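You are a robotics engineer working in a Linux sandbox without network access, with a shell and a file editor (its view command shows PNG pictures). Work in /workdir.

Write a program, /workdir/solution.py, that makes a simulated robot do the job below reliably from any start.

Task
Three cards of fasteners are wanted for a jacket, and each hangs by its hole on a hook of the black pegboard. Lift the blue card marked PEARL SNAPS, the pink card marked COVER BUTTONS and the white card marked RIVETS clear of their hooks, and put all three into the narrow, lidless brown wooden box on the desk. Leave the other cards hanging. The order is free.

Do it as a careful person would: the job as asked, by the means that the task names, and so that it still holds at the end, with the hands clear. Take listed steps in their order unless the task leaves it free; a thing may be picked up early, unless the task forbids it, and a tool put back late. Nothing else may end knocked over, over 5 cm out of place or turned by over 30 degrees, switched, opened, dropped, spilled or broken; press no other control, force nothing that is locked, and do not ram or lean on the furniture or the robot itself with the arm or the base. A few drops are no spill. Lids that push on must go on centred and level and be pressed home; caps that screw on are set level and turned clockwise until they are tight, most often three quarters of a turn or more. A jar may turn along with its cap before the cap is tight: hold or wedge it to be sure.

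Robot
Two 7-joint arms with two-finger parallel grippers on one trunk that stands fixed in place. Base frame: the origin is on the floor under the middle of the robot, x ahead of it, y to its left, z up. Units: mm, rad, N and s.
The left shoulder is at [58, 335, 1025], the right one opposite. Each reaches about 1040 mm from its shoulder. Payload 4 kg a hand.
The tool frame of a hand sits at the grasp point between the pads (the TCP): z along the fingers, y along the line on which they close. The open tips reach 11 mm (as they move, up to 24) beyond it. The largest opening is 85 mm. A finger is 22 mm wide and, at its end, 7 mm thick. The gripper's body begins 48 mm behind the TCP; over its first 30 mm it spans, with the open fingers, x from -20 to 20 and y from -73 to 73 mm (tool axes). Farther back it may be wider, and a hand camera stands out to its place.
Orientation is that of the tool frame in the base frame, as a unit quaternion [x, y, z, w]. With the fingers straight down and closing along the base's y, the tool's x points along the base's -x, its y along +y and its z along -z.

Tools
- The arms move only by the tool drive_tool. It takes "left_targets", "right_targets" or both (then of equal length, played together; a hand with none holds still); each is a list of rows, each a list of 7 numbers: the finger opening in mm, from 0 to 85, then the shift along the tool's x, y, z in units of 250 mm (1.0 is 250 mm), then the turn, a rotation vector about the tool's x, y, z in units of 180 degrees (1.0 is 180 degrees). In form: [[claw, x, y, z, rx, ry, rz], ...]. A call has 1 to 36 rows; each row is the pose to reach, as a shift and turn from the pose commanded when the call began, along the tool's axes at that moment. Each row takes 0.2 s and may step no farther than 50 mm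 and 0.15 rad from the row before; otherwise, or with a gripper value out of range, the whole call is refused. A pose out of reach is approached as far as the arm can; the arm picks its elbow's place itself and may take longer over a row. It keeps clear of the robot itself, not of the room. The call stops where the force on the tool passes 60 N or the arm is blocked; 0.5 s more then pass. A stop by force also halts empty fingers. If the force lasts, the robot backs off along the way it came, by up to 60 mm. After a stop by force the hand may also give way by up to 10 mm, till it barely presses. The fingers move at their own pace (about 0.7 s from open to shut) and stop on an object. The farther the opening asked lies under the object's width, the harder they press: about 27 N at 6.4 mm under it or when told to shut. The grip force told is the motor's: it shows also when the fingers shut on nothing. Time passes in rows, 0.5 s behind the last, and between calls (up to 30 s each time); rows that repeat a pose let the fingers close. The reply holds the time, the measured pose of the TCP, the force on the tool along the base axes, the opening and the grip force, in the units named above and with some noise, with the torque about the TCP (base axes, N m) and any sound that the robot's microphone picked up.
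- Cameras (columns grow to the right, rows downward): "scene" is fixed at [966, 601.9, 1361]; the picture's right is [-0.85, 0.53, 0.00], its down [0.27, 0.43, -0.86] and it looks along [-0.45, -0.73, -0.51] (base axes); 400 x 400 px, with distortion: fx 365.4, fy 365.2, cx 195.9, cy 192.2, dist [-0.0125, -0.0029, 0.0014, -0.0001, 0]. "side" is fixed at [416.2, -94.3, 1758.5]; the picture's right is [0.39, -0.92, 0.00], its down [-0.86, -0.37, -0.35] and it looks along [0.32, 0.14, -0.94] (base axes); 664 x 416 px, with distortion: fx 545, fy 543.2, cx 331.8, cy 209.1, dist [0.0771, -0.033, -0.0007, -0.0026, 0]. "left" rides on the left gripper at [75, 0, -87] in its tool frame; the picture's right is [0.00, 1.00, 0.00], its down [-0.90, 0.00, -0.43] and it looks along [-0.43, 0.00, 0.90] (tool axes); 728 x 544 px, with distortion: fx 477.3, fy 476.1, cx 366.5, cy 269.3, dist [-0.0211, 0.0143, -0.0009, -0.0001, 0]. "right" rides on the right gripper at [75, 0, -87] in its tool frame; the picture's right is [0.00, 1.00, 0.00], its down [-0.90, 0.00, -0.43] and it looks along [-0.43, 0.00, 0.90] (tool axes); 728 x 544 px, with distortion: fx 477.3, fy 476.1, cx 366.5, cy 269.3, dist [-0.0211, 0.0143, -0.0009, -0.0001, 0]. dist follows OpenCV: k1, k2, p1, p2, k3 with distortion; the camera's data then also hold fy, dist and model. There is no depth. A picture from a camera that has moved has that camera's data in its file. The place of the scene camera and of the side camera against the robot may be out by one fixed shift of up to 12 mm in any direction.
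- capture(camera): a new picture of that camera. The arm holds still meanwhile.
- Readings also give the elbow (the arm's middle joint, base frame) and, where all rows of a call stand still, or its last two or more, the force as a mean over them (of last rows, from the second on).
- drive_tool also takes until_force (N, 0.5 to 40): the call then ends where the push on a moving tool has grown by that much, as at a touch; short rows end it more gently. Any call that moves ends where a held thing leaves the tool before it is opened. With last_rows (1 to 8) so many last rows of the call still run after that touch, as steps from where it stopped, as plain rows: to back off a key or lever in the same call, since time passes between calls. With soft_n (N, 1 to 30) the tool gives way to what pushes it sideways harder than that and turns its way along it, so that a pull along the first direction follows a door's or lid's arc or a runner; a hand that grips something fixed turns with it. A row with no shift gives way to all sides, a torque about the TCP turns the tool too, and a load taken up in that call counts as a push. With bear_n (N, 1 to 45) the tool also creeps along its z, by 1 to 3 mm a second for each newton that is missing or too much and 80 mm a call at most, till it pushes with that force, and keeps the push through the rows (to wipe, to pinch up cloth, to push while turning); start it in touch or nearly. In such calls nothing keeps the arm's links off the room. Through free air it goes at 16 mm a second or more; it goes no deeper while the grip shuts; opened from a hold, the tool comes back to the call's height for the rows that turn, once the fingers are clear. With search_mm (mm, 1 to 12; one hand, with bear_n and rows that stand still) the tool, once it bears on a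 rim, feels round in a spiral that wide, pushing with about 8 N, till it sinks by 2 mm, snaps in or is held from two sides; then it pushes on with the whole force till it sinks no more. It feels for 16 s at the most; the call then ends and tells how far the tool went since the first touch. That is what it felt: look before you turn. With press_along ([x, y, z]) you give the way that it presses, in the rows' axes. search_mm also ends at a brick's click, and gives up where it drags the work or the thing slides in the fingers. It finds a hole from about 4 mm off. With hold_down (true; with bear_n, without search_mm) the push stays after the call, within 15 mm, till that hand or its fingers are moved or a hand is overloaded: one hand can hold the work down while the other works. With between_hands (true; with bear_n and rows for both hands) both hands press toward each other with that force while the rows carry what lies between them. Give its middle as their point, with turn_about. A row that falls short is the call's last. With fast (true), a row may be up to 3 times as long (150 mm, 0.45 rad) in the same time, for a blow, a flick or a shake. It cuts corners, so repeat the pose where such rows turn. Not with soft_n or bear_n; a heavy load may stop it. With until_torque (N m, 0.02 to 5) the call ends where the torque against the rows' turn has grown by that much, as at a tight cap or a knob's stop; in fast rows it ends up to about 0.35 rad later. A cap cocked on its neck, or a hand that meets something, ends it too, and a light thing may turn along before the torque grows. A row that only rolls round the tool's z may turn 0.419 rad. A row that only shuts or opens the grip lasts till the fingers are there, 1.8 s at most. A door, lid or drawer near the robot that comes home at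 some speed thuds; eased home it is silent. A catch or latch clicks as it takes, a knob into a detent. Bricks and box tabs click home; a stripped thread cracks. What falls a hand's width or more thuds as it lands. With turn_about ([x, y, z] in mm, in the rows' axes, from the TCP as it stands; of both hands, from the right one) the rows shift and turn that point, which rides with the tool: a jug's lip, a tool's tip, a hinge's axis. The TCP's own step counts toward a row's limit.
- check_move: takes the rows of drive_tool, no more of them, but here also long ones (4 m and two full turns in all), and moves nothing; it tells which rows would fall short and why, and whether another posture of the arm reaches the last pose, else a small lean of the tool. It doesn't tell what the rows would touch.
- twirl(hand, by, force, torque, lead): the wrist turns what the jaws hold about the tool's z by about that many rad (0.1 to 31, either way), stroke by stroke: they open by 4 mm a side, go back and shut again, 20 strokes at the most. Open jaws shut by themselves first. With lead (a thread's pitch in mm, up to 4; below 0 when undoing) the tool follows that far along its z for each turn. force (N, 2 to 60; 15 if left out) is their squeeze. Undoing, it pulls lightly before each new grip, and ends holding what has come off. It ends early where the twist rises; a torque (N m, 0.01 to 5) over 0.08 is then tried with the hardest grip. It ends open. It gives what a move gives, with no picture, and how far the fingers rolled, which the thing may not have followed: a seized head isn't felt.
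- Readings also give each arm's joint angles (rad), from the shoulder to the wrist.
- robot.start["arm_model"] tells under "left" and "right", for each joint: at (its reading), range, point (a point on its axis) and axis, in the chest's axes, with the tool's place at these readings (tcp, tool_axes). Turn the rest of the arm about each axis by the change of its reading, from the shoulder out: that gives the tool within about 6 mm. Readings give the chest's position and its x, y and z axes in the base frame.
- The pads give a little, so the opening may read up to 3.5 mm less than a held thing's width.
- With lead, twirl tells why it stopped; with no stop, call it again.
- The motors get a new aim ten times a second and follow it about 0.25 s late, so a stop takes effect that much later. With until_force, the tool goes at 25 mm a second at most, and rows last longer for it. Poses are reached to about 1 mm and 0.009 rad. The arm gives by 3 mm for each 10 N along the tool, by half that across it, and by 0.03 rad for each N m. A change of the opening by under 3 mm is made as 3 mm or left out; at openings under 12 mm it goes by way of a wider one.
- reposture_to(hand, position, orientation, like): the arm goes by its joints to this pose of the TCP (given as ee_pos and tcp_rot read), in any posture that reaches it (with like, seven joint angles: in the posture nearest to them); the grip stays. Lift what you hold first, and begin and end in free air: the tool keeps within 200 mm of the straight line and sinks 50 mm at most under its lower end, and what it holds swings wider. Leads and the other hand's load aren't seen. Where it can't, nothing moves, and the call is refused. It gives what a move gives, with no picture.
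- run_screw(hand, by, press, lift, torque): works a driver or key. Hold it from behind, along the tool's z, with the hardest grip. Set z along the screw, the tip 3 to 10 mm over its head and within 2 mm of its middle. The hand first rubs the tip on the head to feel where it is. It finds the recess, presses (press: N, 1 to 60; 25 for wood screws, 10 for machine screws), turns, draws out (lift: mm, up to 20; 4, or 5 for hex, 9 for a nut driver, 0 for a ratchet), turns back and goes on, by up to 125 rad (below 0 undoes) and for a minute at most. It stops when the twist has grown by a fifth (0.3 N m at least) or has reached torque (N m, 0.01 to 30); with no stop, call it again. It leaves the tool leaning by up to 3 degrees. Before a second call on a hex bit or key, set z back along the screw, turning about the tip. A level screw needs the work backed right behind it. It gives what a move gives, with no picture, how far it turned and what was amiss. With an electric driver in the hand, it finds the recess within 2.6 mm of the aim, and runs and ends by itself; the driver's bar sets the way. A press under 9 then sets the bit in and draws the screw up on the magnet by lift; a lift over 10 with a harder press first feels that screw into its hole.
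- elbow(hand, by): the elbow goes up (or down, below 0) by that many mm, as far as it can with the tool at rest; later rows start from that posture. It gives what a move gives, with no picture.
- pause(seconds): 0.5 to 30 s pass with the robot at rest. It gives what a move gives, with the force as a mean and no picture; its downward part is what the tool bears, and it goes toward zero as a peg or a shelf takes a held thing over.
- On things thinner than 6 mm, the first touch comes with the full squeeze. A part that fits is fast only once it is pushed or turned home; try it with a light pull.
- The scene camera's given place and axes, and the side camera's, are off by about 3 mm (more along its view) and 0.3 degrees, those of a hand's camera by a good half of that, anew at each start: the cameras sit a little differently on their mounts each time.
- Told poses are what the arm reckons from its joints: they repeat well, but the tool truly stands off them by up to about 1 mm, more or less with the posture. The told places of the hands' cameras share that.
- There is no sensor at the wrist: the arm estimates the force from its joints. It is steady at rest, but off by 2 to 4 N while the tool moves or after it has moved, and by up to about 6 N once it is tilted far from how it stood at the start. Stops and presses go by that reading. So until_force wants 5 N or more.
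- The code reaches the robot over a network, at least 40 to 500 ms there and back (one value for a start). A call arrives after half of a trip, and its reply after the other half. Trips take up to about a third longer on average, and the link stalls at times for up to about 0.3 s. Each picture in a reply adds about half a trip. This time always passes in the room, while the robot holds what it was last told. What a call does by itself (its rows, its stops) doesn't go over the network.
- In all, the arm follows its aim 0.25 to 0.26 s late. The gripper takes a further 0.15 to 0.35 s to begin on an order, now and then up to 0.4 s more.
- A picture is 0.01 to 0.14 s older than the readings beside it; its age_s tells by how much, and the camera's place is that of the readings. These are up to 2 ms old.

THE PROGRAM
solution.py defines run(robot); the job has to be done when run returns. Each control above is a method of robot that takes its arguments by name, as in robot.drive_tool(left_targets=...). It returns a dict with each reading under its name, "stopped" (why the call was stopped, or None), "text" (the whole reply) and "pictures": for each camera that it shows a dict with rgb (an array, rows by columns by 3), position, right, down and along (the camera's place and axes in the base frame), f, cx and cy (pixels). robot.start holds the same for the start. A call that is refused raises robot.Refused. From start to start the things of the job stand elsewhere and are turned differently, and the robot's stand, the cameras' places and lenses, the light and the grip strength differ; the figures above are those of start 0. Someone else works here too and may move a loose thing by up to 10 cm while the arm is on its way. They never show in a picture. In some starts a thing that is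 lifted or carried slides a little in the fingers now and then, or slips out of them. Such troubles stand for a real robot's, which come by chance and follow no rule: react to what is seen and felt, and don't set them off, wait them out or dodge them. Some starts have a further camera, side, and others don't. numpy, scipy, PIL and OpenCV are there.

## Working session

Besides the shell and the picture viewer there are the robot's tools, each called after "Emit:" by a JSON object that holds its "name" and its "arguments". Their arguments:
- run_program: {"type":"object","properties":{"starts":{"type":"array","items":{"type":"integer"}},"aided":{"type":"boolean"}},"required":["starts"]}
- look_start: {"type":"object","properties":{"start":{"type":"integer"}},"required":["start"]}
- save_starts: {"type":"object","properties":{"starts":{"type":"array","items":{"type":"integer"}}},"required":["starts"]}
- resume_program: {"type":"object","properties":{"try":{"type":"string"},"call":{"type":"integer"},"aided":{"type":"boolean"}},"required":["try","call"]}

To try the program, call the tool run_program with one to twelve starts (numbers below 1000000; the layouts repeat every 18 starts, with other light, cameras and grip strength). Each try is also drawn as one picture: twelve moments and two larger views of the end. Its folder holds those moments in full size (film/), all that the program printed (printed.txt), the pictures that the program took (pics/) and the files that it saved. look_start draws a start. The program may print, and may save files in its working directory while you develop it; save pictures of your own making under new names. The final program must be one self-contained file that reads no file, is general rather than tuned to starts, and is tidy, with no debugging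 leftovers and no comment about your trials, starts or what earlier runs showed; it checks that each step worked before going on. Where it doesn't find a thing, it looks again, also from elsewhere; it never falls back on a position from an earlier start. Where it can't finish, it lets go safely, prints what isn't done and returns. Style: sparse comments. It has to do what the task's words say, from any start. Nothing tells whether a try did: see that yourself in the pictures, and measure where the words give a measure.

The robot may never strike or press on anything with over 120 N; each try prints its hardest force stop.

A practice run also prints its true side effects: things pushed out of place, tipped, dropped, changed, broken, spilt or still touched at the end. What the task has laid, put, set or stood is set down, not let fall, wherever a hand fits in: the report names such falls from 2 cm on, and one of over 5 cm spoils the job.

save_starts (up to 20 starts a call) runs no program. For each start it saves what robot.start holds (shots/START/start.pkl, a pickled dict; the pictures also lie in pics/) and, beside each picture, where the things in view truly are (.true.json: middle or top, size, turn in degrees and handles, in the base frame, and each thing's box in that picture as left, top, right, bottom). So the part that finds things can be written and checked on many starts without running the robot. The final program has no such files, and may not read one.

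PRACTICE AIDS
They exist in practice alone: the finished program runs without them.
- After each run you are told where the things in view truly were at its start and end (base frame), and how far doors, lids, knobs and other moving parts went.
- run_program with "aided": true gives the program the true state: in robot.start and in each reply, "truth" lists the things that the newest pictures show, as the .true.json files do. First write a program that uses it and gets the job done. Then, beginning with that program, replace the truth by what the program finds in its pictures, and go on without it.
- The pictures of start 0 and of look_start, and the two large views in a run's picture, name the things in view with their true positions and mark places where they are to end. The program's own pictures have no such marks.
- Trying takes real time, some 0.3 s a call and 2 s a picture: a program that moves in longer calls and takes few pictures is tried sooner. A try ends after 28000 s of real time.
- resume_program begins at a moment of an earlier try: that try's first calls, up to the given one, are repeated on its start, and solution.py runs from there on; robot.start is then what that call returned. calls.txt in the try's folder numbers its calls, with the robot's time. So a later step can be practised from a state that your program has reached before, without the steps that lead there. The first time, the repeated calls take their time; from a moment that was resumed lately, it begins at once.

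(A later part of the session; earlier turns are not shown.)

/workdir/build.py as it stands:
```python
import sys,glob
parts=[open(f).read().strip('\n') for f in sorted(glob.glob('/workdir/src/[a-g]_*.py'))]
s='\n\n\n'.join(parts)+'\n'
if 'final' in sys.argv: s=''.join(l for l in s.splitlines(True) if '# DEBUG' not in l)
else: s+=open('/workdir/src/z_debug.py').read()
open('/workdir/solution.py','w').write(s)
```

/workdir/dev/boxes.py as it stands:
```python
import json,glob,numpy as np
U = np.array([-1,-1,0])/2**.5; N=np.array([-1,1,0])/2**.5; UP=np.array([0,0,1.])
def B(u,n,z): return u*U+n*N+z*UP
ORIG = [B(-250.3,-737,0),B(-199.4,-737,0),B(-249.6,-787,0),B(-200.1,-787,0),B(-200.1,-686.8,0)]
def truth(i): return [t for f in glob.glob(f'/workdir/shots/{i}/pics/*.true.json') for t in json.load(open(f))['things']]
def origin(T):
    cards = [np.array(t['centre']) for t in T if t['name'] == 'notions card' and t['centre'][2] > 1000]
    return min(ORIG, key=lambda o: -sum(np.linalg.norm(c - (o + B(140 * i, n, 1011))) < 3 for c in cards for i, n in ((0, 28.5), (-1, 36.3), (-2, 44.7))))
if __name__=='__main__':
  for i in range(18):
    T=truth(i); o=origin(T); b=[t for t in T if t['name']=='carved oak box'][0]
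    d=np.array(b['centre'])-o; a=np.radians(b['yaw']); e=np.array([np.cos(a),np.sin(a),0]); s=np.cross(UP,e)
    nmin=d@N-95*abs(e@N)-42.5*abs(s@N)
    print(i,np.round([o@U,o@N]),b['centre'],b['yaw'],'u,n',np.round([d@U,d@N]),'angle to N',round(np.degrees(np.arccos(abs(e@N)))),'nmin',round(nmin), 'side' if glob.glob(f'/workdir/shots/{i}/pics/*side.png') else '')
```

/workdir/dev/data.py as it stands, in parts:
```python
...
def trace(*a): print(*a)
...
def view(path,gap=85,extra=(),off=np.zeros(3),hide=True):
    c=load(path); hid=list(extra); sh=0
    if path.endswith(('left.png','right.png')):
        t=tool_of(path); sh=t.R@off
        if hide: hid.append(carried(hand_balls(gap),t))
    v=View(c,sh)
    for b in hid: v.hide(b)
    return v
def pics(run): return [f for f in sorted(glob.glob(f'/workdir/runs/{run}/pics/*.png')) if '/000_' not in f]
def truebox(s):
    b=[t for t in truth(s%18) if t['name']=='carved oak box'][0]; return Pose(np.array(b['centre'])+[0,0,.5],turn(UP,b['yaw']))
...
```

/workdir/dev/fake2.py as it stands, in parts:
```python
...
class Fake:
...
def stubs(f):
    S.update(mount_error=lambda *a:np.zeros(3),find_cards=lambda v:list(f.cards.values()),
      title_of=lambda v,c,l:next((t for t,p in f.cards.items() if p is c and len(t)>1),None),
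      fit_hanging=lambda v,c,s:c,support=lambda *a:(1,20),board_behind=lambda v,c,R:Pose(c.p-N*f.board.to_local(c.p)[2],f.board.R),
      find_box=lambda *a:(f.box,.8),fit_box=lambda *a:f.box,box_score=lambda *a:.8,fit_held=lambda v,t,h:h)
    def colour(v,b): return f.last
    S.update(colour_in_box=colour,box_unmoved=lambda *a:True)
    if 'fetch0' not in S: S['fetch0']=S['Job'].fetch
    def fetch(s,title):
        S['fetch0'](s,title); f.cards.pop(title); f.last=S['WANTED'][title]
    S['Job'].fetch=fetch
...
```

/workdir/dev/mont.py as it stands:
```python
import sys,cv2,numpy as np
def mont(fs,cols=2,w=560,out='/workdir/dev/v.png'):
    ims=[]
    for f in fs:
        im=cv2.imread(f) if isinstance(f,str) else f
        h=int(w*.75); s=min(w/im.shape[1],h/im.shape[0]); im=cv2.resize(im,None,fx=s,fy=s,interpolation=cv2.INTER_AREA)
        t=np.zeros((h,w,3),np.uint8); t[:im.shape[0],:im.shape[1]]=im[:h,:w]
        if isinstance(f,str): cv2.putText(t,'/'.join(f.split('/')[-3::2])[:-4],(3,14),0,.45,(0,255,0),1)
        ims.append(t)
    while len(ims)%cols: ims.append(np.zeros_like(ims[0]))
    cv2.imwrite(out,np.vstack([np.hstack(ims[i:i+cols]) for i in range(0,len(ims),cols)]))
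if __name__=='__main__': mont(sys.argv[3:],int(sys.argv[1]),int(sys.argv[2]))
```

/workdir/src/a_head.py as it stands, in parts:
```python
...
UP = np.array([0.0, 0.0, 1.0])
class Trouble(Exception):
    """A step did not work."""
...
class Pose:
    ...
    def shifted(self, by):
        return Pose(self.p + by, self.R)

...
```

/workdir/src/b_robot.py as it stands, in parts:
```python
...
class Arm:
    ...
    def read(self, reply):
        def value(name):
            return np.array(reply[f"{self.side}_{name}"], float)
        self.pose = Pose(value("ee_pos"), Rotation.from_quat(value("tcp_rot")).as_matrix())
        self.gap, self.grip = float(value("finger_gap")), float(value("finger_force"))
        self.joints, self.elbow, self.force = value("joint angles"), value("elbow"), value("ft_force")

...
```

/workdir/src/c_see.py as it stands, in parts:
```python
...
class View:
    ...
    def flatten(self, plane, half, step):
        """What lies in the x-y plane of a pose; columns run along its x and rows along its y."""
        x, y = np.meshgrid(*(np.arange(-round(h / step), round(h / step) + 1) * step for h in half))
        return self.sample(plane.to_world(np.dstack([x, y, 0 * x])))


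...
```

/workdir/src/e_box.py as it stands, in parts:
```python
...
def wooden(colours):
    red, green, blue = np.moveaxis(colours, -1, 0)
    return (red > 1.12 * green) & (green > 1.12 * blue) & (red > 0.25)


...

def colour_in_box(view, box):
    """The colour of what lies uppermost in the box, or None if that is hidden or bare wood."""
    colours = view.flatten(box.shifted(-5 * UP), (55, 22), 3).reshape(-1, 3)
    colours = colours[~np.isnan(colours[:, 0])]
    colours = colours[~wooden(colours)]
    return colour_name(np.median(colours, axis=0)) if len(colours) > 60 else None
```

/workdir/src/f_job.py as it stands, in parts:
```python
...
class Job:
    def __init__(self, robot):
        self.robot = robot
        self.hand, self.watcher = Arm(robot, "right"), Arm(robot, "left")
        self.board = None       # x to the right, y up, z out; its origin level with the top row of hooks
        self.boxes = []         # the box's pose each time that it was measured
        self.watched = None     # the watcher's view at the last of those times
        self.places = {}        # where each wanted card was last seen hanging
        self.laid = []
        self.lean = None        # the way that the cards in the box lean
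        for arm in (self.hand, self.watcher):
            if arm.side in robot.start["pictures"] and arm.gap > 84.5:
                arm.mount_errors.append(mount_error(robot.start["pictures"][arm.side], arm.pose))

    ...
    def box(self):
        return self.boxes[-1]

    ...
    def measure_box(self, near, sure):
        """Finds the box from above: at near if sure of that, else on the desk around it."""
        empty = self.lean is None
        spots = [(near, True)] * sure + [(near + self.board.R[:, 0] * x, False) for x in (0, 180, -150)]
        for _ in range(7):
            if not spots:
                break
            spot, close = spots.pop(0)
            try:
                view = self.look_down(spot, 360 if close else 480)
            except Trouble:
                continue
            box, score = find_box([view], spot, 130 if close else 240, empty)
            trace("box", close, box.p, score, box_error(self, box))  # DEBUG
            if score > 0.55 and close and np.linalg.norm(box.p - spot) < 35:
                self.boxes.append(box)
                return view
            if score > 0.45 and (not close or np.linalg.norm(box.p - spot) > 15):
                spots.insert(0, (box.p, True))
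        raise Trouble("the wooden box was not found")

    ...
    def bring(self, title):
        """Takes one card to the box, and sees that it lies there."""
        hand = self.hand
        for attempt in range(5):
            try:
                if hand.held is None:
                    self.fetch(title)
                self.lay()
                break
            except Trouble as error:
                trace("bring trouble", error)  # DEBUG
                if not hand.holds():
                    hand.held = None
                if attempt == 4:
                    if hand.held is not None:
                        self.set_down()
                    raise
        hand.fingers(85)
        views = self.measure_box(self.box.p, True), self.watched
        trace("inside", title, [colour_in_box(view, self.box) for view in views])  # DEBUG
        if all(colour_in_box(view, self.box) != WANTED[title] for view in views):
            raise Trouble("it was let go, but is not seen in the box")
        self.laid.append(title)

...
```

Emit:
{"name": "run_program", "arguments": {"starts": [19,22,25,27,28,31], "aided": true}}

```text
start 19: the program crashed; ended at 9 s after 4 calls; force stops 0; side effects: none; picture: runs/012_start19/film.png
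truly, at the start (base frame, mm): notions card middle [642.0, -360.0, 1011.0], turned -135.0 degrees; carved oak box middle [733.0, -74.0, 793.0], turned -76.0 degrees; notions card middle [736.0, -255.0, 1011.0], turned -135.0 degrees; notions card middle [829.0, -150.0, 1012.0], turned -135.0 degrees; notions card middle [345.0, -657.0, 1011.0], turned -135.0 degrees; notions card middle [439.0, -552.0, 1011.0], turned -135.0 degrees; notions card middle [340.0, -651.0, 851.0], turned -135.0 degrees; sewing machine handwheel middle [594.0, 282.0, 950.0], turned to 0.0 degrees (shut 0.0, open 360.0); sewing box lid middle [481.0, 255.0, 872.0], turned to -0.0 degrees (shut 0.0, open 100.0); notions card middle [433.0, -546.0, 852.0], turned -135.0 degrees; paint bottle middle [517.0, -467.0, 1189.0], turned -124.0 degrees; notions card middle [532.0, -447.0, 1012.0], turned -135.0 degrees; paint bottle middle [549.0, -436.0, 1195.0], turned -131.0 degrees; sunflower sewing box middle [481.0, 255.0, 810.0], turned 135.0 degrees; paint bottle middle [581.0, -404.0, 1187.0], turned -125.0 degrees; notions card middle [543.0, -459.0, 851.0], turned -135.0 degrees
truly, at the end (base frame, mm): notions card middle [642.0, -360.0, 1011.0], turned -135.0 degrees; carved oak box middle [733.0, -74.0, 793.0], turned -76.0 degrees; notions card middle [736.0, -255.0, 1011.0], turned -135.0 degrees; notions card middle [829.0, -150.0, 1012.0], turned -135.0 degrees; notions card middle [345.0, -657.0, 1011.0], turned -135.0 degrees; notions card middle [439.0, -552.0, 1011.0], turned -135.0 degrees; sewing machine handwheel middle [594.0, 282.0, 950.0], turned to 0.0 degrees (shut 0.0, open 360.0); notions card middle [340.0, -651.0, 851.0], turned -135.0 degrees; notions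 card middle [433.0, -546.0, 852.0], turned -135.0 degrees; paint bottle middle [517.0, -467.0, 1189.0], turned -124.0 degrees; notions card middle [532.0, -447.0, 1012.0], turned -135.0 degrees; sewing box lid middle [481.0, 255.0, 872.0], turned to -0.0 degrees (shut 0.0, open 100.0); paint bottle middle [549.0, -436.0, 1195.0], turned -131.0 degrees; sewing machine middle [739.0, 428.0, 898.0], turned -135.0 degrees; paint bottle middle [581.0, -404.0, 1187.0], turned -125.0 degrees; notions card middle [543.0, -459.0, 851.0], turned -135.0 degrees
truly, parts that move: sewing machine handwheel turns from 0 (shut) to 360 (open) degrees: 0 at the start, 0 to 0 on the way, 0 at the end; sewing box lid turns from 0 (shut) to 100 (open) degrees: -0 at the start, -0 to -0 on the way, -0 at the end; sewing machine stitch dial turns from 0 (shut) to 120 (open) degrees: 0 at the start, 0 to 0 on the way, 0 at the end
Traceback (most recent call last):
  File "solution.py", line 1133, in run
    job.work()
    ~~~~~~~~^^
  File "solution.py", line 1120, in work
    self.survey()
    ~~~~~~~~~~~^^
  File "solution.py", line 892, in survey
    self.measure_box(box.p if score > 0.4 else ahead, score > 0.4)
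    ~~~~~~~~~~~~~~~~^^^^^^^^^^^^^^^^^^^^^^^^^^^^^^^^^^^^^^^^^^^^^^
  File "solution.py", line 909, in measure_box
    spots = [(near, True)] * sure + [(near + self.board.R[:, 0] * x, False) for x in (0, 180, -150)]
            ~~~~~~~~~~~~~~~^~~~~~
TypeError: can't multiply sequence by non-int of type 'numpy.bool'

start 22: the program crashed; ended at 11 s after 4 calls; force stops 0; side effects: none; picture: runs/012_start22/film.png
truly, at the start (base frame, mm): notions card middle [642.0, -360.0, 1011.0], turned -135.0 degrees; carved oak box middle [752.0, -26.0, 793.0], turned 110.0 degrees; notions card middle [736.0, -255.0, 1011.0], turned -135.0 degrees; notions card middle [829.0, -150.0, 1012.0], turned -135.0 degrees; sewing box lid middle [481.0, 255.0, 872.0], turned to -0.0 degrees (shut 0.0, open 100.0); sewing machine handwheel middle [594.0, 282.0, 950.0], turned to 0.0 degrees (shut 0.0, open 360.0); paint bottle middle [641.0, -344.0, 1179.0], turned -118.0 degrees; notions card middle [532.0, -447.0, 1012.0], turned -135.0 degrees; paint bottle middle [581.0, -404.0, 1187.0], turned -125.0 degrees; sunflower sewing box middle [481.0, 255.0, 810.0], turned 135.0 degrees; paint bottle middle [672.0, -312.0, 1186.0], turned -131.0 degrees; paint bottle middle [549.0, -436.0, 1195.0], turned -131.0 degrees; paint bottle middle [704.0, -280.0, 1186.0], turned -143.0 degrees; paint bottle middle [517.0, -467.0, 1189.0], turned -124.0 degrees; paint bottle middle [736.0, -248.0, 1183.0], turned -139.0 degrees; sewing machine stitch dial middle [585.0, 398.0, 860.0], turned to 0.0 degrees (shut 0.0, open 120.0)
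truly, at the end (base frame, mm): notions card middle [642.0, -360.0, 1011.0], turned -135.0 degrees; carved oak box middle [752.0, -26.0, 793.0], turned 110.0 degrees; notions card middle [736.0, -255.0, 1011.0], turned -135.0 degrees; notions card middle [829.0, -150.0, 1012.0], turned -135.0 degrees; sewing machine handwheel middle [594.0, 282.0, 950.0], turned to 0.0 degrees (shut 0.0, open 360.0); paint bottle middle [641.0, -344.0, 1179.0], turned -118.0 degrees; notions card middle [532.0, -447.0, 1012.0], turned -135.0 degrees; paint bottle middle [581.0, -404.0, 1187.0], turned -125.0 degrees; paint bottle middle [672.0, -312.0, 1186.0], turned -131.0 degrees; paint bottle middle [549.0, -436.0, 1195.0], turned -131.0 degrees; paint bottle middle [704.0, -280.0, 1186.0], turned -143.0 degrees; paint bottle middle [517.0, -467.0, 1189.0], turned -124.0 degrees; sewing box lid middle [481.0, 255.0, 872.0], turned to -0.0 degrees (shut 0.0, open 100.0); paint bottle middle [736.0, -248.0, 1183.0], turned -139.0 degrees; paint bottle middle [768.0, -216.0, 1183.0], turned -122.0 degrees; sewing machine middle [739.0, 428.0, 898.0], turned -135.0 degrees
truly, parts that move: sewing box lid turns from 0 (shut) to 100 (open) degrees: -0 at the start, -0 to -0 on the way, -0 at the end; sewing machine handwheel turns from 0 (shut) to 360 (open) degrees: 0 at the start, 0 to 0 on the way, 0 at the end; sewing machine stitch dial turns from 0 (shut) to 120 (open) degrees: 0 at the start, 0 to 0 on the way, 0 at the end
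Traceback (most recent call last):
  File "solution.py", line 1133, in run
    job.work()
    ~~~~~~~~^^
  File "solution.py", line 1120, in work
    self.survey()
    ~~~~~~~~~~~^^
  File "solution.py", line 892, in survey
    self.measure_box(box.p if score > 0.4 else ahead, score > 0.4)
    ~~~~~~~~~~~~~~~~^^^^^^^^^^^^^^^^^^^^^^^^^^^^^^^^^^^^^^^^^^^^^^
  File "solution.py", line 909, in measure_box
    spots = [(near, True)] * sure + [(near + self.board.R[:, 0] * x, False) for x in (0, 180, -150)]
            ~~~~~~~~~~~~~~~^~~~~~
TypeError: can't multiply sequence by non-int of type 'numpy.bool'

start 25: the program crashed; ended at 14 s after 4 calls; force stops 0; side effects: none; picture: runs/012_start25/film.png
truly, at the start (base frame, mm): notions card middle [607.0, -324.0, 1011.0], turned -135.0 degrees; carved oak box middle [729.0, -39.0, 793.0], turned 83.0 degrees; notions card middle [700.0, -220.0, 1011.0], turned -135.0 degrees; notions card middle [794.0, -115.0, 1012.0], turned -135.0 degrees; notions card middle [310.0, -621.0, 1011.0], turned -135.0 degrees; paint bottle middle [482.0, -432.0, 1189.0], turned -124.0 degrees; notions card middle [403.0, -517.0, 1011.0], turned -135.0 degrees; sewing box lid middle [445.0, 290.0, 872.0], turned to -0.0 degrees (shut 0.0, open 100.0); sewing machine handwheel middle [558.0, 318.0, 950.0], turned to 0.0 degrees (shut 0.0, open 360.0); paint bottle middle [513.0, -400.0, 1195.0], turned -131.0 degrees; sunflower sewing box middle [445.0, 290.0, 810.0], turned 135.0 degrees; paint bottle middle [545.0, -368.0, 1187.0], turned -125.0 degrees; notions card middle [497.0, -412.0, 1012.0], turned -135.0 degrees; notions card middle [304.0, -616.0, 851.0], turned -135.0 degrees; sewing machine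 stitch dial middle [550.0, 433.0, 860.0], turned to 0.0 degrees (shut 0.0, open 120.0); notions card middle [398.0, -511.0, 852.0], turned -135.0 degrees
truly, at the end (base frame, mm): notions card middle [607.0, -324.0, 1011.0], turned -135.0 degrees; carved oak box middle [729.0, -39.0, 793.0], turned 83.0 degrees; notions card middle [700.0, -220.0, 1011.0], turned -135.0 degrees; notions card middle [794.0, -115.0, 1012.0], turned -135.0 degrees; sewing machine handwheel middle [558.0, 318.0, 950.0], turned to 0.0 degrees (shut 0.0, open 360.0); notions card middle [310.0, -621.0, 1011.0], turned -135.0 degrees; paint bottle middle [482.0, -432.0, 1189.0], turned -124.0 degrees; notions card middle [403.0, -517.0, 1011.0], turned -135.0 degrees; paint bottle middle [513.0, -400.0, 1195.0], turned -131.0 degrees; sewing box lid middle [445.0, 290.0, 872.0], turned to -0.0 degrees (shut 0.0, open 100.0); sewing machine stitch dial middle [550.0, 433.0, 860.0], turned to 0.0 degrees (shut 0.0, open 120.0); sewing machine middle [704.0, 463.0, 898.0], turned -135.0 degrees; paint bottle middle [545.0, -368.0, 1187.0], turned -125.0 degrees; notions card middle [497.0, -412.0, 1012.0], turned -135.0 degrees; sunflower sewing box middle [445.0, 290.0, 810.0], turned 135.0 degrees; notions card middle [304.0, -616.0, 851.0], turned -135.0 degrees
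truly, parts that move: sewing box lid turns from 0 (shut) to 100 (open) degrees: -0 at the start, -0 to -0 on the way, -0 at the end; sewing machine handwheel turns from 0 (shut) to 360 (open) degrees: 0 at the start, 0 to 0 on the way, 0 at the end; sewing machine stitch dial turns from 0 (shut) to 120 (open) degrees: 0 at the start, 0 to 0 on the way, 0 at the end
Traceback (most recent call last):
  File "solution.py", line 1133, in run
    job.work()
    ~~~~~~~~^^
  File "solution.py", line 1120, in work
    self.survey()
    ~~~~~~~~~~~^^
  File "solution.py", line 892, in survey
    self.measure_box(box.p if score > 0.4 else ahead, score > 0.4)
    ~~~~~~~~~~~~~~~~^^^^^^^^^^^^^^^^^^^^^^^^^^^^^^^^^^^^^^^^^^^^^^
  File "solution.py", line 909, in measure_box
    spots = [(near, True)] * sure + [(near + self.board.R[:, 0] * x, False) for x in (0, 180, -150)]
            ~~~~~~~~~~~~~~~^~~~~~
TypeError: can't multiply sequence by non-int of type 'numpy.bool'

start 27: the program crashed; ended at 11 s after 4 calls; force stops 0; side effects: none; picture: runs/012_start27/film.png
truly, at the start (base frame, mm): notions card middle [678.0, -395.0, 1011.0], turned -135.0 degrees; carved oak box middle [689.0, -23.0, 793.0], turned 162.0 degrees; notions card middle [771.0, -290.0, 1011.0], turned -135.0 degrees; notions card middle [864.0, -185.0, 1012.0], turned -135.0 degrees; notions card middle [381.0, -692.0, 1011.0], turned -135.0 degrees; notions card middle [474.0, -587.0, 1011.0], turned -135.0 degrees; sewing box lid middle [516.0, 219.0, 872.0], turned to -0.0 degrees (shut 0.0, open 100.0); notions card middle [375.0, -686.0, 851.0], turned -135.0 degrees; sewing machine handwheel middle [629.0, 247.0, 950.0], turned to 0.0 degrees (shut 0.0, open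 360.0); notions card middle [468.0, -581.0, 852.0], turned -135.0 degrees; sunflower sewing box middle [516.0, 219.0, 810.0], turned 135.0 degrees; notions card middle [567.0, -482.0, 1012.0], turned -135.0 degrees; paint bottle middle [552.0, -503.0, 1189.0], turned -124.0 degrees; paint bottle middle [584.0, -471.0, 1195.0], turned -131.0 degrees; notions card middle [579.0, -494.0, 851.0], turned -135.0 degrees; sewing machine stitch dial middle [621.0, 362.0, 860.0], turned to 0.0 degrees (shut 0.0, open 120.0)
truly, at the end (base frame, mm): notions card middle [678.0, -395.0, 1011.0], turned -135.0 degrees; carved oak box middle [689.0, -23.0, 793.0], turned 162.0 degrees; notions card middle [771.0, -290.0, 1011.0], turned -135.0 degrees; notions card middle [864.0, -185.0, 1012.0], turned -135.0 degrees; notions card middle [381.0, -692.0, 1011.0], turned -135.0 degrees; notions card middle [474.0, -587.0, 1011.0], turned -135.0 degrees; sewing machine handwheel middle [629.0, 247.0, 950.0], turned to 0.0 degrees (shut 0.0, open 360.0); notions card middle [375.0, -686.0, 851.0], turned -135.0 degrees; notions card middle [468.0, -581.0, 852.0], turned -135.0 degrees; notions card middle [567.0, -482.0, 1012.0], turned -135.0 degrees; paint bottle middle [552.0, -503.0, 1189.0], turned -124.0 degrees; sewing box lid middle [516.0, 219.0, 872.0], turned to -0.0 degrees (shut 0.0, open 100.0); paint bottle middle [584.0, -471.0, 1195.0], turned -131.0 degrees; sewing machine middle [774.0, 392.0, 898.0], turned -135.0 degrees; notions card middle [579.0, -494.0, 851.0], turned -135.0 degrees; paint bottle middle [616.0, -439.0, 1187.0], turned -125.0 degrees
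truly, parts that move: sewing box lid turns from 0 (shut) to 100 (open) degrees: -0 at the start, -0 to -0 on the way, -0 at the end; sewing machine handwheel turns from 0 (shut) to 360 (open) degrees: 0 at the start, 0 to 0 on the way, 0 at the end; sewing machine stitch dial turns from 0 (shut) to 120 (open) degrees: 0 at the start, 0 to 0 on the way, 0 at the end
Traceback (most recent call last):
  File "solution.py", line 1133, in run
    job.work()
    ~~~~~~~~^^
  File "solution.py", line 1120, in work
    self.survey()
    ~~~~~~~~~~~^^
  File "solution.py", line 892, in survey
    self.measure_box(box.p if score > 0.4 else ahead, score > 0.4)
    ~~~~~~~~~~~~~~~~^^^^^^^^^^^^^^^^^^^^^^^^^^^^^^^^^^^^^^^^^^^^^^
  File "solution.py", line 909, in measure_box
    spots = [(near, True)] * sure + [(near + self.board.R[:, 0] * x, False) for x in (0, 180, -150)]
            ~~~~~~~~~~~~~~~^~~~~~
TypeError: can't multiply sequence by non-int of type 'numpy.bool'

start 28: the program crashed; ended at 13 s after 4 calls; force stops 0; side effects: none; picture: runs/012_start28/film.png
truly, at the start (base frame, mm): notions card middle [642.0, -360.0, 1011.0], turned -135.0 degrees; carved oak box middle [788.0, -125.0, 793.0], turned 45.0 degrees; notions card middle [736.0, -255.0, 1011.0], turned -135.0 degrees; notions card middle [829.0, -150.0, 1012.0], turned -135.0 degrees; notions card middle [345.0, -657.0, 1011.0], turned -135.0 degrees; notions card middle [439.0, -552.0, 1011.0], turned -135.0 degrees; notions card middle [340.0, -651.0, 851.0], turned -135.0 degrees; sewing box lid middle [481.0, 255.0, 872.0], turned to -0.0 degrees (shut 0.0, open 100.0); sewing machine handwheel middle [594.0, 282.0, 950.0], turned to 0.0 degrees (shut 0.0, open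 360.0); notions card middle [433.0, -546.0, 852.0], turned -135.0 degrees; paint bottle middle [517.0, -467.0, 1189.0], turned -124.0 degrees; notions card middle [532.0, -447.0, 1012.0], turned -135.0 degrees; sunflower sewing box middle [481.0, 255.0, 810.0], turned 135.0 degrees; paint bottle middle [549.0, -436.0, 1195.0], turned -131.0 degrees; sewing machine stitch dial middle [585.0, 398.0, 860.0], turned to 0.0 degrees (shut 0.0, open 120.0); paint bottle middle [581.0, -404.0, 1187.0], turned -125.0 degrees
truly, at the end (base frame, mm): notions card middle [642.0, -360.0, 1011.0], turned -135.0 degrees; carved oak box middle [788.0, -125.0, 793.0], turned 45.0 degrees; notions card middle [736.0, -255.0, 1011.0], turned -135.0 degrees; notions card middle [829.0, -150.0, 1012.0], turned -135.0 degrees; notions card middle [345.0, -657.0, 1011.0], turned -135.0 degrees; sewing machine handwheel middle [594.0, 282.0, 950.0], turned to 0.0 degrees (shut 0.0, open 360.0); notions card middle [439.0, -552.0, 1011.0], turned -135.0 degrees; notions card middle [340.0, -651.0, 851.0], turned -135.0 degrees; sewing box lid middle [481.0, 255.0, 872.0], turned to -0.0 degrees (shut 0.0, open 100.0); notions card middle [433.0, -546.0, 852.0], turned -135.0 degrees; paint bottle middle [517.0, -467.0, 1189.0], turned -124.0 degrees; notions card middle [532.0, -447.0, 1012.0], turned -135.0 degrees; sewing machine middle [739.0, 428.0, 898.0], turned -135.0 degrees; paint bottle middle [549.0, -436.0, 1195.0], turned -131.0 degrees; sunflower sewing box middle [481.0, 255.0, 810.0], turned 135.0 degrees; paint bottle middle [581.0, -404.0, 1187.0], turned -125.0 degrees
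truly, parts that move: sewing box lid turns from 0 (shut) to 100 (open) degrees: -0 at the start, -0 to -0 on the way, -0 at the end; sewing machine handwheel turns from 0 (shut) to 360 (open) degrees: 0 at the start, 0 to 0 on the way, 0 at the end; sewing machine stitch dial turns from 0 (shut) to 120 (open) degrees: 0 at the start, 0 to 0 on the way, 0 at the end
Traceback (most recent call last):
  File "solution.py", line 1133, in run
    job.work()
    ~~~~~~~~^^
  File "solution.py", line 1120, in work
    self.survey()
    ~~~~~~~~~~~^^
  File "solution.py", line 892, in survey
    self.measure_box(box.p if score > 0.4 else ahead, score > 0.4)
    ~~~~~~~~~~~~~~~~^^^^^^^^^^^^^^^^^^^^^^^^^^^^^^^^^^^^^^^^^^^^^^
  File "solution.py", line 909, in measure_box
    spots = [(near, True)] * sure + [(near + self.board.R[:, 0] * x, False) for x in (0, 180, -150)]
            ~~~~~~~~~~~~~~~^~~~~~
TypeError: can't multiply sequence by non-int of type 'numpy.bool'

start 31: the program crashed; ended at 11 s after 4 calls; force stops 0; side effects: none; picture: runs/012_start31/film.png
truly, at the start (base frame, mm): notions card middle [713.0, -360.0, 1011.0], turned -135.0 degrees; carved oak box middle [754.0, 39.0, 793.0], turned 102.0 degrees; notions card middle [806.0, -255.0, 1011.0], turned -135.0 degrees; notions card middle [900.0, -150.0, 1012.0], turned -135.0 degrees; sewing box lid middle [552.0, 255.0, 872.0], turned to -0.0 degrees (shut 0.0, open 100.0); sewing machine handwheel middle [664.0, 282.0, 950.0], turned to 0.0 degrees (shut 0.0, open 360.0); sunflower sewing box middle [552.0, 255.0, 810.0], turned 135.0 degrees; notions card middle [603.0, -447.0, 1012.0], turned -135.0 degrees; paint bottle middle [711.0, -344.0, 1179.0], turned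 -118.0 degrees; paint bottle middle [651.0, -404.0, 1187.0], turned -125.0 degrees; paint bottle middle [743.0, -312.0, 1186.0], turned -131.0 degrees; paint bottle middle [619.0, -436.0, 1195.0], turned -131.0 degrees; paint bottle middle [775.0, -280.0, 1186.0], turned -143.0 degrees; paint bottle middle [588.0, -467.0, 1189.0], turned -124.0 degrees; sewing machine stitch dial middle [656.0, 398.0, 860.0], turned to 0.0 degrees (shut 0.0, open 120.0); paint bottle middle [807.0, -248.0, 1183.0], turned -139.0 degrees
truly, at the end (base frame, mm): notions card middle [713.0, -360.0, 1011.0], turned -135.0 degrees; carved oak box middle [754.0, 39.0, 793.0], turned 102.0 degrees; notions card middle [806.0, -255.0, 1011.0], turned -135.0 degrees; notions card middle [900.0, -150.0, 1012.0], turned -135.0 degrees; sewing machine handwheel middle [664.0, 282.0, 950.0], turned to 0.0 degrees (shut 0.0, open 360.0); sewing box lid middle [552.0, 255.0, 872.0], turned to -0.0 degrees (shut 0.0, open 100.0); sewing machine stitch dial middle [656.0, 398.0, 860.0], turned to 0.0 degrees (shut 0.0, open 120.0); notions card middle [603.0, -447.0, 1012.0], turned -135.0 degrees; paint bottle middle [711.0, -344.0, 1179.0], turned -118.0 degrees; paint bottle middle [651.0, -404.0, 1187.0], turned -125.0 degrees; paint bottle middle [743.0, -312.0, 1186.0], turned -131.0 degrees; paint bottle middle [619.0, -436.0, 1195.0], turned -131.0 degrees; paint bottle middle [775.0, -280.0, 1186.0], turned -143.0 degrees; paint bottle middle [588.0, -467.0, 1189.0], turned -124.0 degrees; sewing machine middle [810.0, 428.0, 898.0], turned -135.0 degrees; sunflower sewing box middle [552.0, 255.0, 810.0], turned 135.0 degrees
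truly, parts that move: sewing box lid turns from 0 (shut) to 100 (open) degrees: -0 at the start, -0 to -0 on the way, -0 at the end; sewing machine handwheel turns from 0 (shut) to 360 (open) degrees: 0 at the start, 0 to 0 on the way, 0 at the end; sewing machine stitch dial turns from 0 (shut) to 120 (open) degrees: 0 at the start, 0 to 0 on the way, 0 at the end
Traceback (most recent call last):
  File "solution.py", line 1133, in run
    job.work()
    ~~~~~~~~^^
  File "solution.py", line 1120, in work
    self.survey()
    ~~~~~~~~~~~^^
  File "solution.py", line 892, in survey
    self.measure_box(box.p if score > 0.4 else ahead, score > 0.4)
    ~~~~~~~~~~~~~~~~^^^^^^^^^^^^^^^^^^^^^^^^^^^^^^^^^^^^^^^^^^^^^^
  File "solution.py", line 909, in measure_box
    spots = [(near, True)] * sure + [(near + self.board.R[:, 0] * x, False) for x in (0, 180, -150)]
            ~~~~~~~~~~~~~~~^~~~~~
TypeError: can't multiply sequence by non-int of type 'numpy.bool'
```

```bash
cd /workdir && python3 - <<'E'
p='src/f_job.py'; s=open(p).read()
s=s.replace('''        spots = [(near, True)] * sure + [(near + self.board.R[:, 0] * x, False) for x in (0, 180, -150)]
        for _ in range(7):''','''        spots = [(near, True)] if sure else []
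        spots += [(near + self.board.R[:, 0] * x, False) for x in (0, 180, -150)]
        for _ in range(7):''')
open(p,'w').write(s)
p='dev/fake2.py'; s=open(p).read()
s=s.replace("(f.box,.8)","(f.box,np.float64(.8))")
open(p,'w').write(s)
E
python3 build.py; python3 dev/fake2.py q 7 | cut -c1-200
```

```text
7  150 s 21 62 cpu 8 {'sew': 100, 'mach': 88, 'board': 8, 'tray': 9, 'nb': 7, 'slack': 0.08} [52, 46, 40] [(1, 1, 26, -7, 0, 58)] ['All three cards are in the box.']
```

Emit:
{"name": "run_program", "arguments": {"starts": [25], "aided": true}}

```text
start 25: the program ran to its end; ended at 173 s after 82 calls; force stops 0; side effects: none; picture: runs/013_start25/film.png
truly, at the start (base frame, mm): notions card middle [607.0, -324.0, 1011.0], turned -135.0 degrees; carved oak box middle [729.0, -39.0, 793.0], turned 83.0 degrees; notions card middle [700.0, -220.0, 1011.0], turned -135.0 degrees; notions card middle [794.0, -115.0, 1012.0], turned -135.0 degrees; notions card middle [310.0, -621.0, 1011.0], turned -135.0 degrees; paint bottle middle [482.0, -432.0, 1189.0], turned -124.0 degrees; notions card middle [403.0, -517.0, 1011.0], turned -135.0 degrees; sewing box lid middle [445.0, 290.0, 872.0], turned to -0.0 degrees (shut 0.0, open 100.0); sewing machine handwheel middle [558.0, 318.0, 950.0], turned to 0.0 degrees (shut 0.0, open 360.0); paint bottle middle [513.0, -400.0, 1195.0], turned -131.0 degrees; sunflower sewing box middle [445.0, 290.0, 810.0], turned 135.0 degrees; paint bottle middle [545.0, -368.0, 1187.0], turned -125.0 degrees; notions card middle [497.0, -412.0, 1012.0], turned -135.0 degrees; notions card middle [304.0, -616.0, 851.0], turned -135.0 degrees; sewing machine stitch dial middle [550.0, 433.0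, 860.0], turned to 0.0 degrees (shut 0.0, open 120.0); notions card middle [398.0, -511.0, 852.0], turned -135.0 degrees
truly, at the end (base frame, mm): notions card middle [729.0, -37.0, 785.0], turned 173.0 degrees; carved oak box middle [729.0, -39.0, 793.0], turned 83.0 degrees; notions card middle [731.0, -26.0, 789.0], turned 173.0 degrees; notions card middle [731.0, -27.0, 792.0], turned 173.0 degrees; paint bottle middle [733.0, -181.0, 1183.0], turned -122.0 degrees; paint bottle middle [701.0, -213.0, 1183.0], turned -139.0 degrees; paint bottle middle [764.0, -149.0, 1183.0], turned -154.0 degrees; paint bottle middle [669.0, -245.0, 1186.0], turned -143.0 degrees; paint bottle middle [637.0, -276.0, 1186.0], turned -131.0 degrees; sewing machine handwheel middle [558.0, 318.0, 950.0], turned to 0.0 degrees (shut 0.0, open 360.0); paint bottle middle [605.0, -308.0, 1179.0], turned -118.0 degrees; notions card middle [904.0, -27.0, 1011.0], turned -135.0 degrees; paint bottle middle [545.0, -368.0, 1187.0], turned -125.0 degrees; sewing box lid middle [445.0, 290.0, 872.0], turned to -0.0 degrees (shut 0.0, open 100.0); notions card middle [497.0, -412.0, 1012.0], turned -135.0 degrees; notions card middle [898.0, -22.0, 851.0], turned -135.0 degrees
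truly, parts that move: sewing box lid turns from 0 (shut) to 100 (open) degrees: -0 at the start, -0 to -0 on the way, -0 at the end; sewing machine handwheel turns from 0 (shut) to 360 (open) degrees: 0 at the start, 0 to 0 on the way, 0 at the end; sewing machine stitch dial turns from 0 (shut) to 120 (open) degrees: 0 at the start, 0 to 0 on the way, 0 at the end
PEARL SNAPS: it was let go, but is not seen in the box
Not in the box: PEARL SNAPS
```

```bash
cd /workdir; cat > dev/lg.sh <<'E'
#!/bin/bash
grep -v -E '^ *[0-9]+ (right|left|pic) ' runs/$1/log.txt | sed -e "s/array//g; s/  */ /g" | cut -c1-${2:-150}
E
chmod +x dev/lg.sh; dev/lg.sh 013_start25; A=($(ls runs/013_start25/pics/*.png | grep -v 000_)); echo ${#A[@]}; python3 dev/mont.py 3 520 ${A[1]} ${A[2]} ${A[5]} ${A[6]} ${A[7]} ${A[8]} ${A[-4]} ${A[-2]} ${A[-1]}
```

```text
 6 survey 4 [None, 'RIVETS', 'COVER BUTTONS'] [ 824.33 -142.57 1061.85] [-0.71 0.71 0. ]
 6 box guess [728.72 -39.11 793.5 ] 0.74
 7 box True [729.95 -37.02 793.5 ] 0.75 ('err', ([ 2.08, -0.7 , -0.15]))
 11 face PEARL SNAPS 3 ['RIVETS', 'COVER BUTTONS', 'PEARL SNAPS']
 14 face PEARL SNAPS 3 ['COVER BUTTONS', 'PEARL SNAPS', None]
 15 card [ 607.57 -321.81 1011.24] [ 0. -0.81 0. ] [-0.31 0. 30. ] [-0.71 0.7 0. ] ('err', ([-1.95, 0.24, 1.14]))
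 15 pinch 54 [-9.71 -9.62 -9.77 -8.59 -7.5 -3.94 0.06 4.49 5.5 5.5 ]
 15 held [-28.48 0. 25.33] [ 0. -0. -2.29] ('true', ([-29.24, -1.31, 25.85]))
 15 unmoved? 0.99 0.99
 16 laying Laying(way=-1, side=1, lean_deg=26, tilt_deg=7, along=0) 64.08
 16 unmoved? 0.98 0.99
 17 box True [729.28 -36.65 793.5 ] 0.9 ('err', ([2.37, 0. , 0.67]))
 17 inside PEARL SNAPS ['other', 'other']
 18 face COVER BUTTONS 2 ['RIVETS', 'COVER BUTTONS']
 19 card [ 700.73 -217.75 1011.63] [ 0. -0.57 0. ] [-0.27 0. 38.5 ] [-0.72 0.69 0. ] ('err', ([-2.12, 0.63, 1.05]))
 19 pinch 44 [0.39 2.41 4.65 5.5 5.5 5.5 5.5 5.5 5.5 5.5 ]
 20 held [-26.48 0. 22.83] [-0. 0. 2.86] ('true', ([-27.26, -1.31, 23.58]))
 20 unmoved? 0.98 0.98
 20 laying Laying(way=-1, side=1, lean_deg=20, tilt_deg=7, along=-12) 49.0
 20 unmoved? 0.97 0.99
 21 box True [728.73 -37.1 793.5 ] 0.94 ('err', ([1.86, 0.5 , 0.26]))
 21 inside COVER BUTTONS ['pink', 'pink']
 22 face RIVETS 2 [None, 'RIVETS']
 23 card [ 793. -113.3 1012.13] [ 0. -1.4 0. ] [ 0.29 0. 42. ] [-0.71 0.7 0. ] ('err', ([-0.52, 0.13, 1.9 ]))
 23 pinch 42 [2.72 5.04 5.5 5.5 5.5 5.5 5.5 5.5 5.5 5.5 ]
 24 held [-26.98 -0. 23.33] [-0. -0. 2.86] ('true', ([-27.36, -1.52, 24.15]))
 24 unmoved? 0.98 0.99
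 24 laying Laying(way=-1, side=1, lean_deg=20, tilt_deg=7, along=-12) 57.48
 25 unmoved? 0.98 0.98
 25 box True [730.16 -36.94 793.5 ] 0.9 ('err', ([ 2.18, -0.9 , -0.15]))
 25 inside RIVETS ['white', 'white']
22
```

View /workdir/dev/v.png

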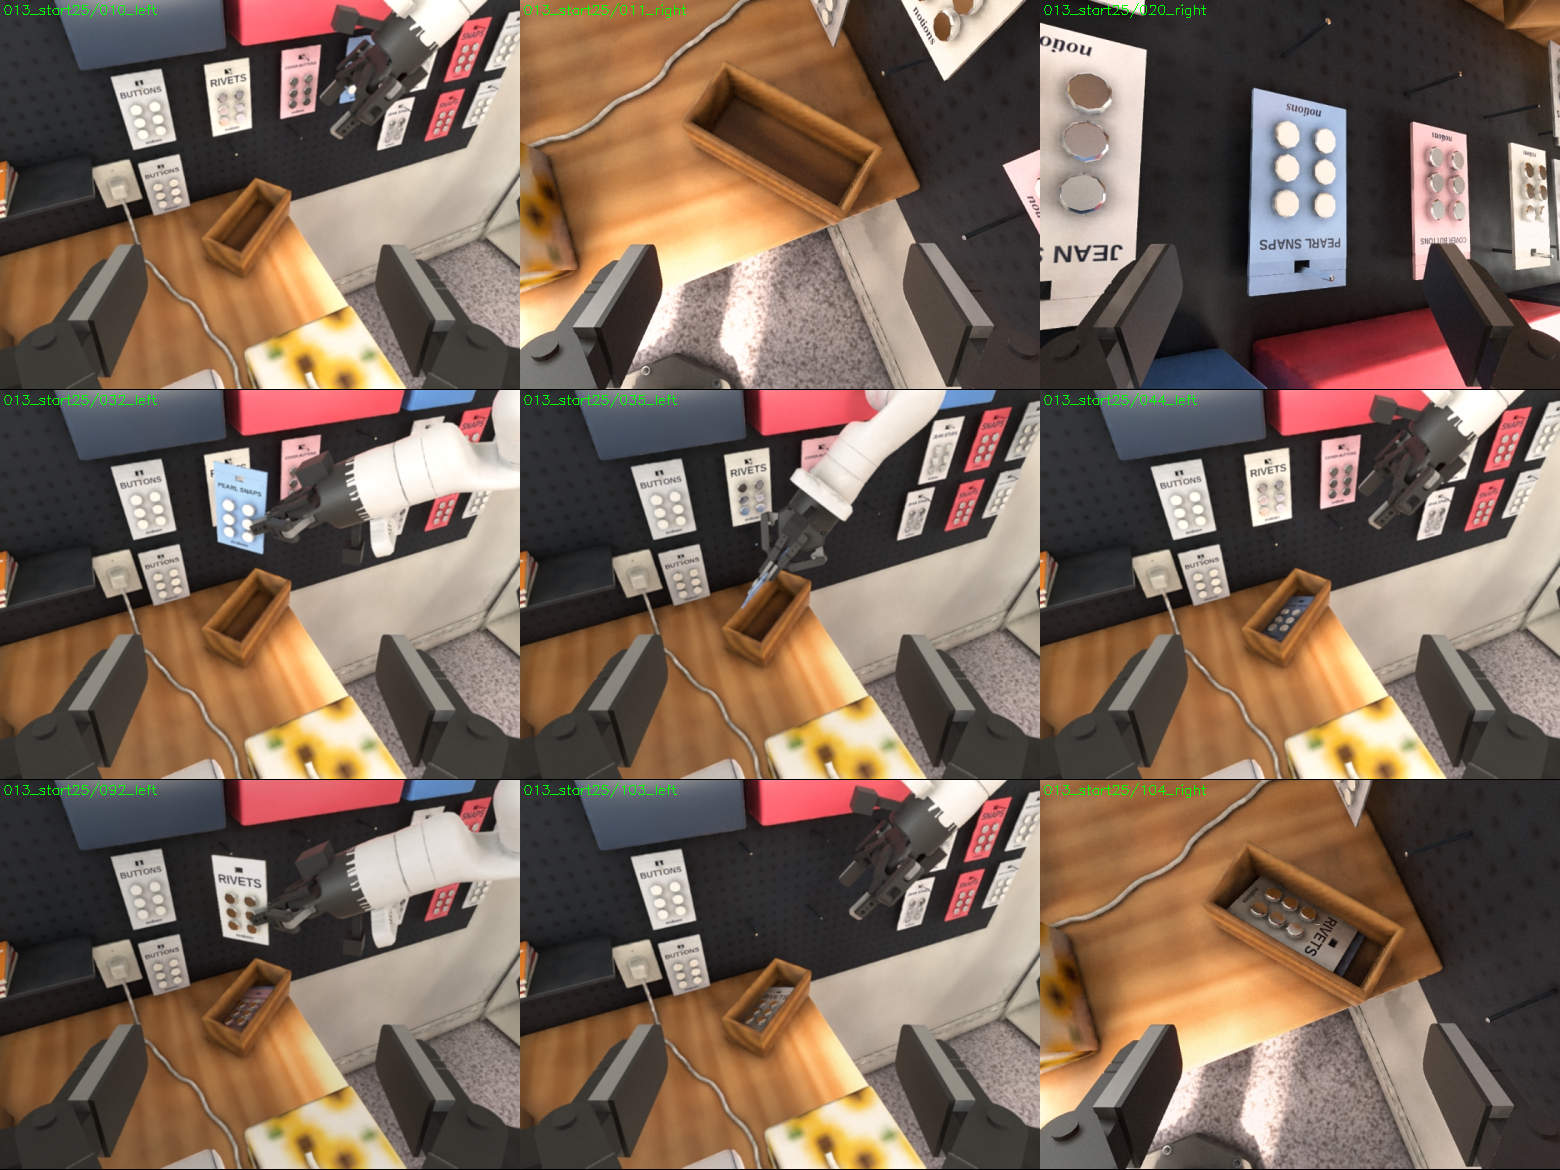

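```bash
cd /workdir && cat > dev/e14.py <<'E'
exec(open('/workdir/dev/data.py').read())
np.set_printoptions(precision=2)
def inside(v,b):
    c=v.flatten(b.shifted(-5*UP),(55,22),3).reshape(-1,3); c=c[~np.isnan(c[:,0])]; k=c[~wooden(c)]
    if len(k)<5: return len(c),len(k)
    m=np.median(k,0); return len(c),len(k),m,np.median(k[:,[0,2]]/k[:,1:2],0)
for run,s,ns in (('013_start25',7,None),('011_start18',0,(44,63,67,75,94,98)),('008_start5',5,(47,48,81,82,113,114))):
    for f in pics(run):
        n=int(f.split('/')[-1][:3])
        if (ns and n in ns) or (not ns and n in (10,11,44,45,72,73,74,103,104)): print(run,f.split('/')[-1],*inside(view(f,hide=False),truebox(s)))
E
python3 dev/e14.py
```

```text
013_start25 010_left.png 555 0
013_start25 011_right.png 555 0
013_start25 044_left.png 555 459 [0.73 0.73 0.79] [1.04 1.06]
013_start25 045_right.png 555 504 [0.67 0.69 0.78] [0.99 1.15]
013_start25 074_left.png 555 315 [1.06 0.77 0.74] [1.4  0.96]
013_start25 103_left.png 555 176 [1.19 1.06 0.96] [1.11 0.91]
013_start25 104_right.png 555 261 [1.24 1.12 1.02] [1.11 0.92]
011_start18 044_right.png 555 555 [0.67 0.65 0.69] [1.03 1.09]
011_start18 063_left.png 555 555 [0.73 0.85 1.05] [0.86 1.25]
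011_start18 067_right.png 555 555 [0.99 1.2  1.54] [0.82 1.28]
011_start18 075_right.png 555 555 [1.49 1.16 1.25] [1.25 1.07]
011_start18 094_left.png 555 555 [1.3  0.95 0.97] [1.36 1.02]
011_start18 098_right.png 555 555 [1.62 1.27 1.35] [1.28 1.07]
008_start5 047_right.png 555 521 [0.73 0.71 0.73] [1.04 1.01]
008_start5 048_left.png 555 480 [1.35 1.54 1.85] [0.86 1.2 ]
008_start5 081_right.png 555 527 [0.84 0.76 0.76] [1.09 1.01]
008_start5 082_left.png 555 444 [2.2  1.69 1.72] [1.29 1.01]
008_start5 113_right.png 555 527 [0.98 0.96 0.96] [1.03 0.99]
008_start5 114_left.png 555 444 [2.06 1.97 1.83] [1.05 0.93]
```

```bash
cd /workdir && python3 - <<'E'
p='src/e_box.py'; s=open(p).read()
a=s.index('def colour_in_box(')
s=s[:a]+'''def tint_inside(view, box):
    """The shares of red and of blue, against green, in what lies uppermost in the box."""
    colours = view.flatten(box.shifted(-5 * UP), (55, 22), 3).reshape(-1, 3)
    return np.nanmedian(colours[:, [0, 2]] / (colours[:, [1]] + 0.01), axis=0)
'''
open(p,'w').write(s)
p='src/f_job.py'; s=open(p).read()
s=s.replace('''        self.places = {}  ''','''        self.tint = None        # of the box's inside at that time
        self.places = {}  ''')
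s=s.replace('''                self.boxes.append(box)
                return view
''','''                self.boxes.append(box)
                self.tint = tint_inside(view, box)
                return
''')
a=s.index("        views = self.measure_box(self.box.p, True), self.watched"); b=s.index('            raise Trouble("it was let go')
s=s[:a]+'''        before = self.tint
        self.measure_box(self.box.p, True)
        trace("inside", title, before, self.tint)  # DEBUG
        if np.linalg.norm(self.tint - before) < 0.1:
'''+s[b:]
open(p,'w').write(s)
p='dev/fake2.py'; s=open(p).read()
s=s.replace("def colour(v,b): return f.last","def colour(v,b): return np.array([len(f.cards),0.])").replace("colour_in_box=colour","tint_inside=colour")
open(p,'w').write(s)
E
python3 build.py; python3 dev/fake2.py q 7 | cut -c1-200; python3 - <<'E'
exec(open('/workdir/dev/data.py').read())
for n in (11,45,75,104): print(tint_inside(view(f'runs/013_start25/pics/{n:03d}_right.png'),truebox(7))*100)
E
```

```text
7  150 s 21 62 cpu 7 {'sew': 100, 'mach': 88, 'board': 8, 'tray': 9, 'nb': 7, 'slack': 0.08} [52, 46, 40] [(1, 1, 26, -7, 0, 58)] ['All three cards are in the box.']
[161.6  57.3]
[ 98.  111.8]
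[140.3  93.6]
[113.9  87.7]
```

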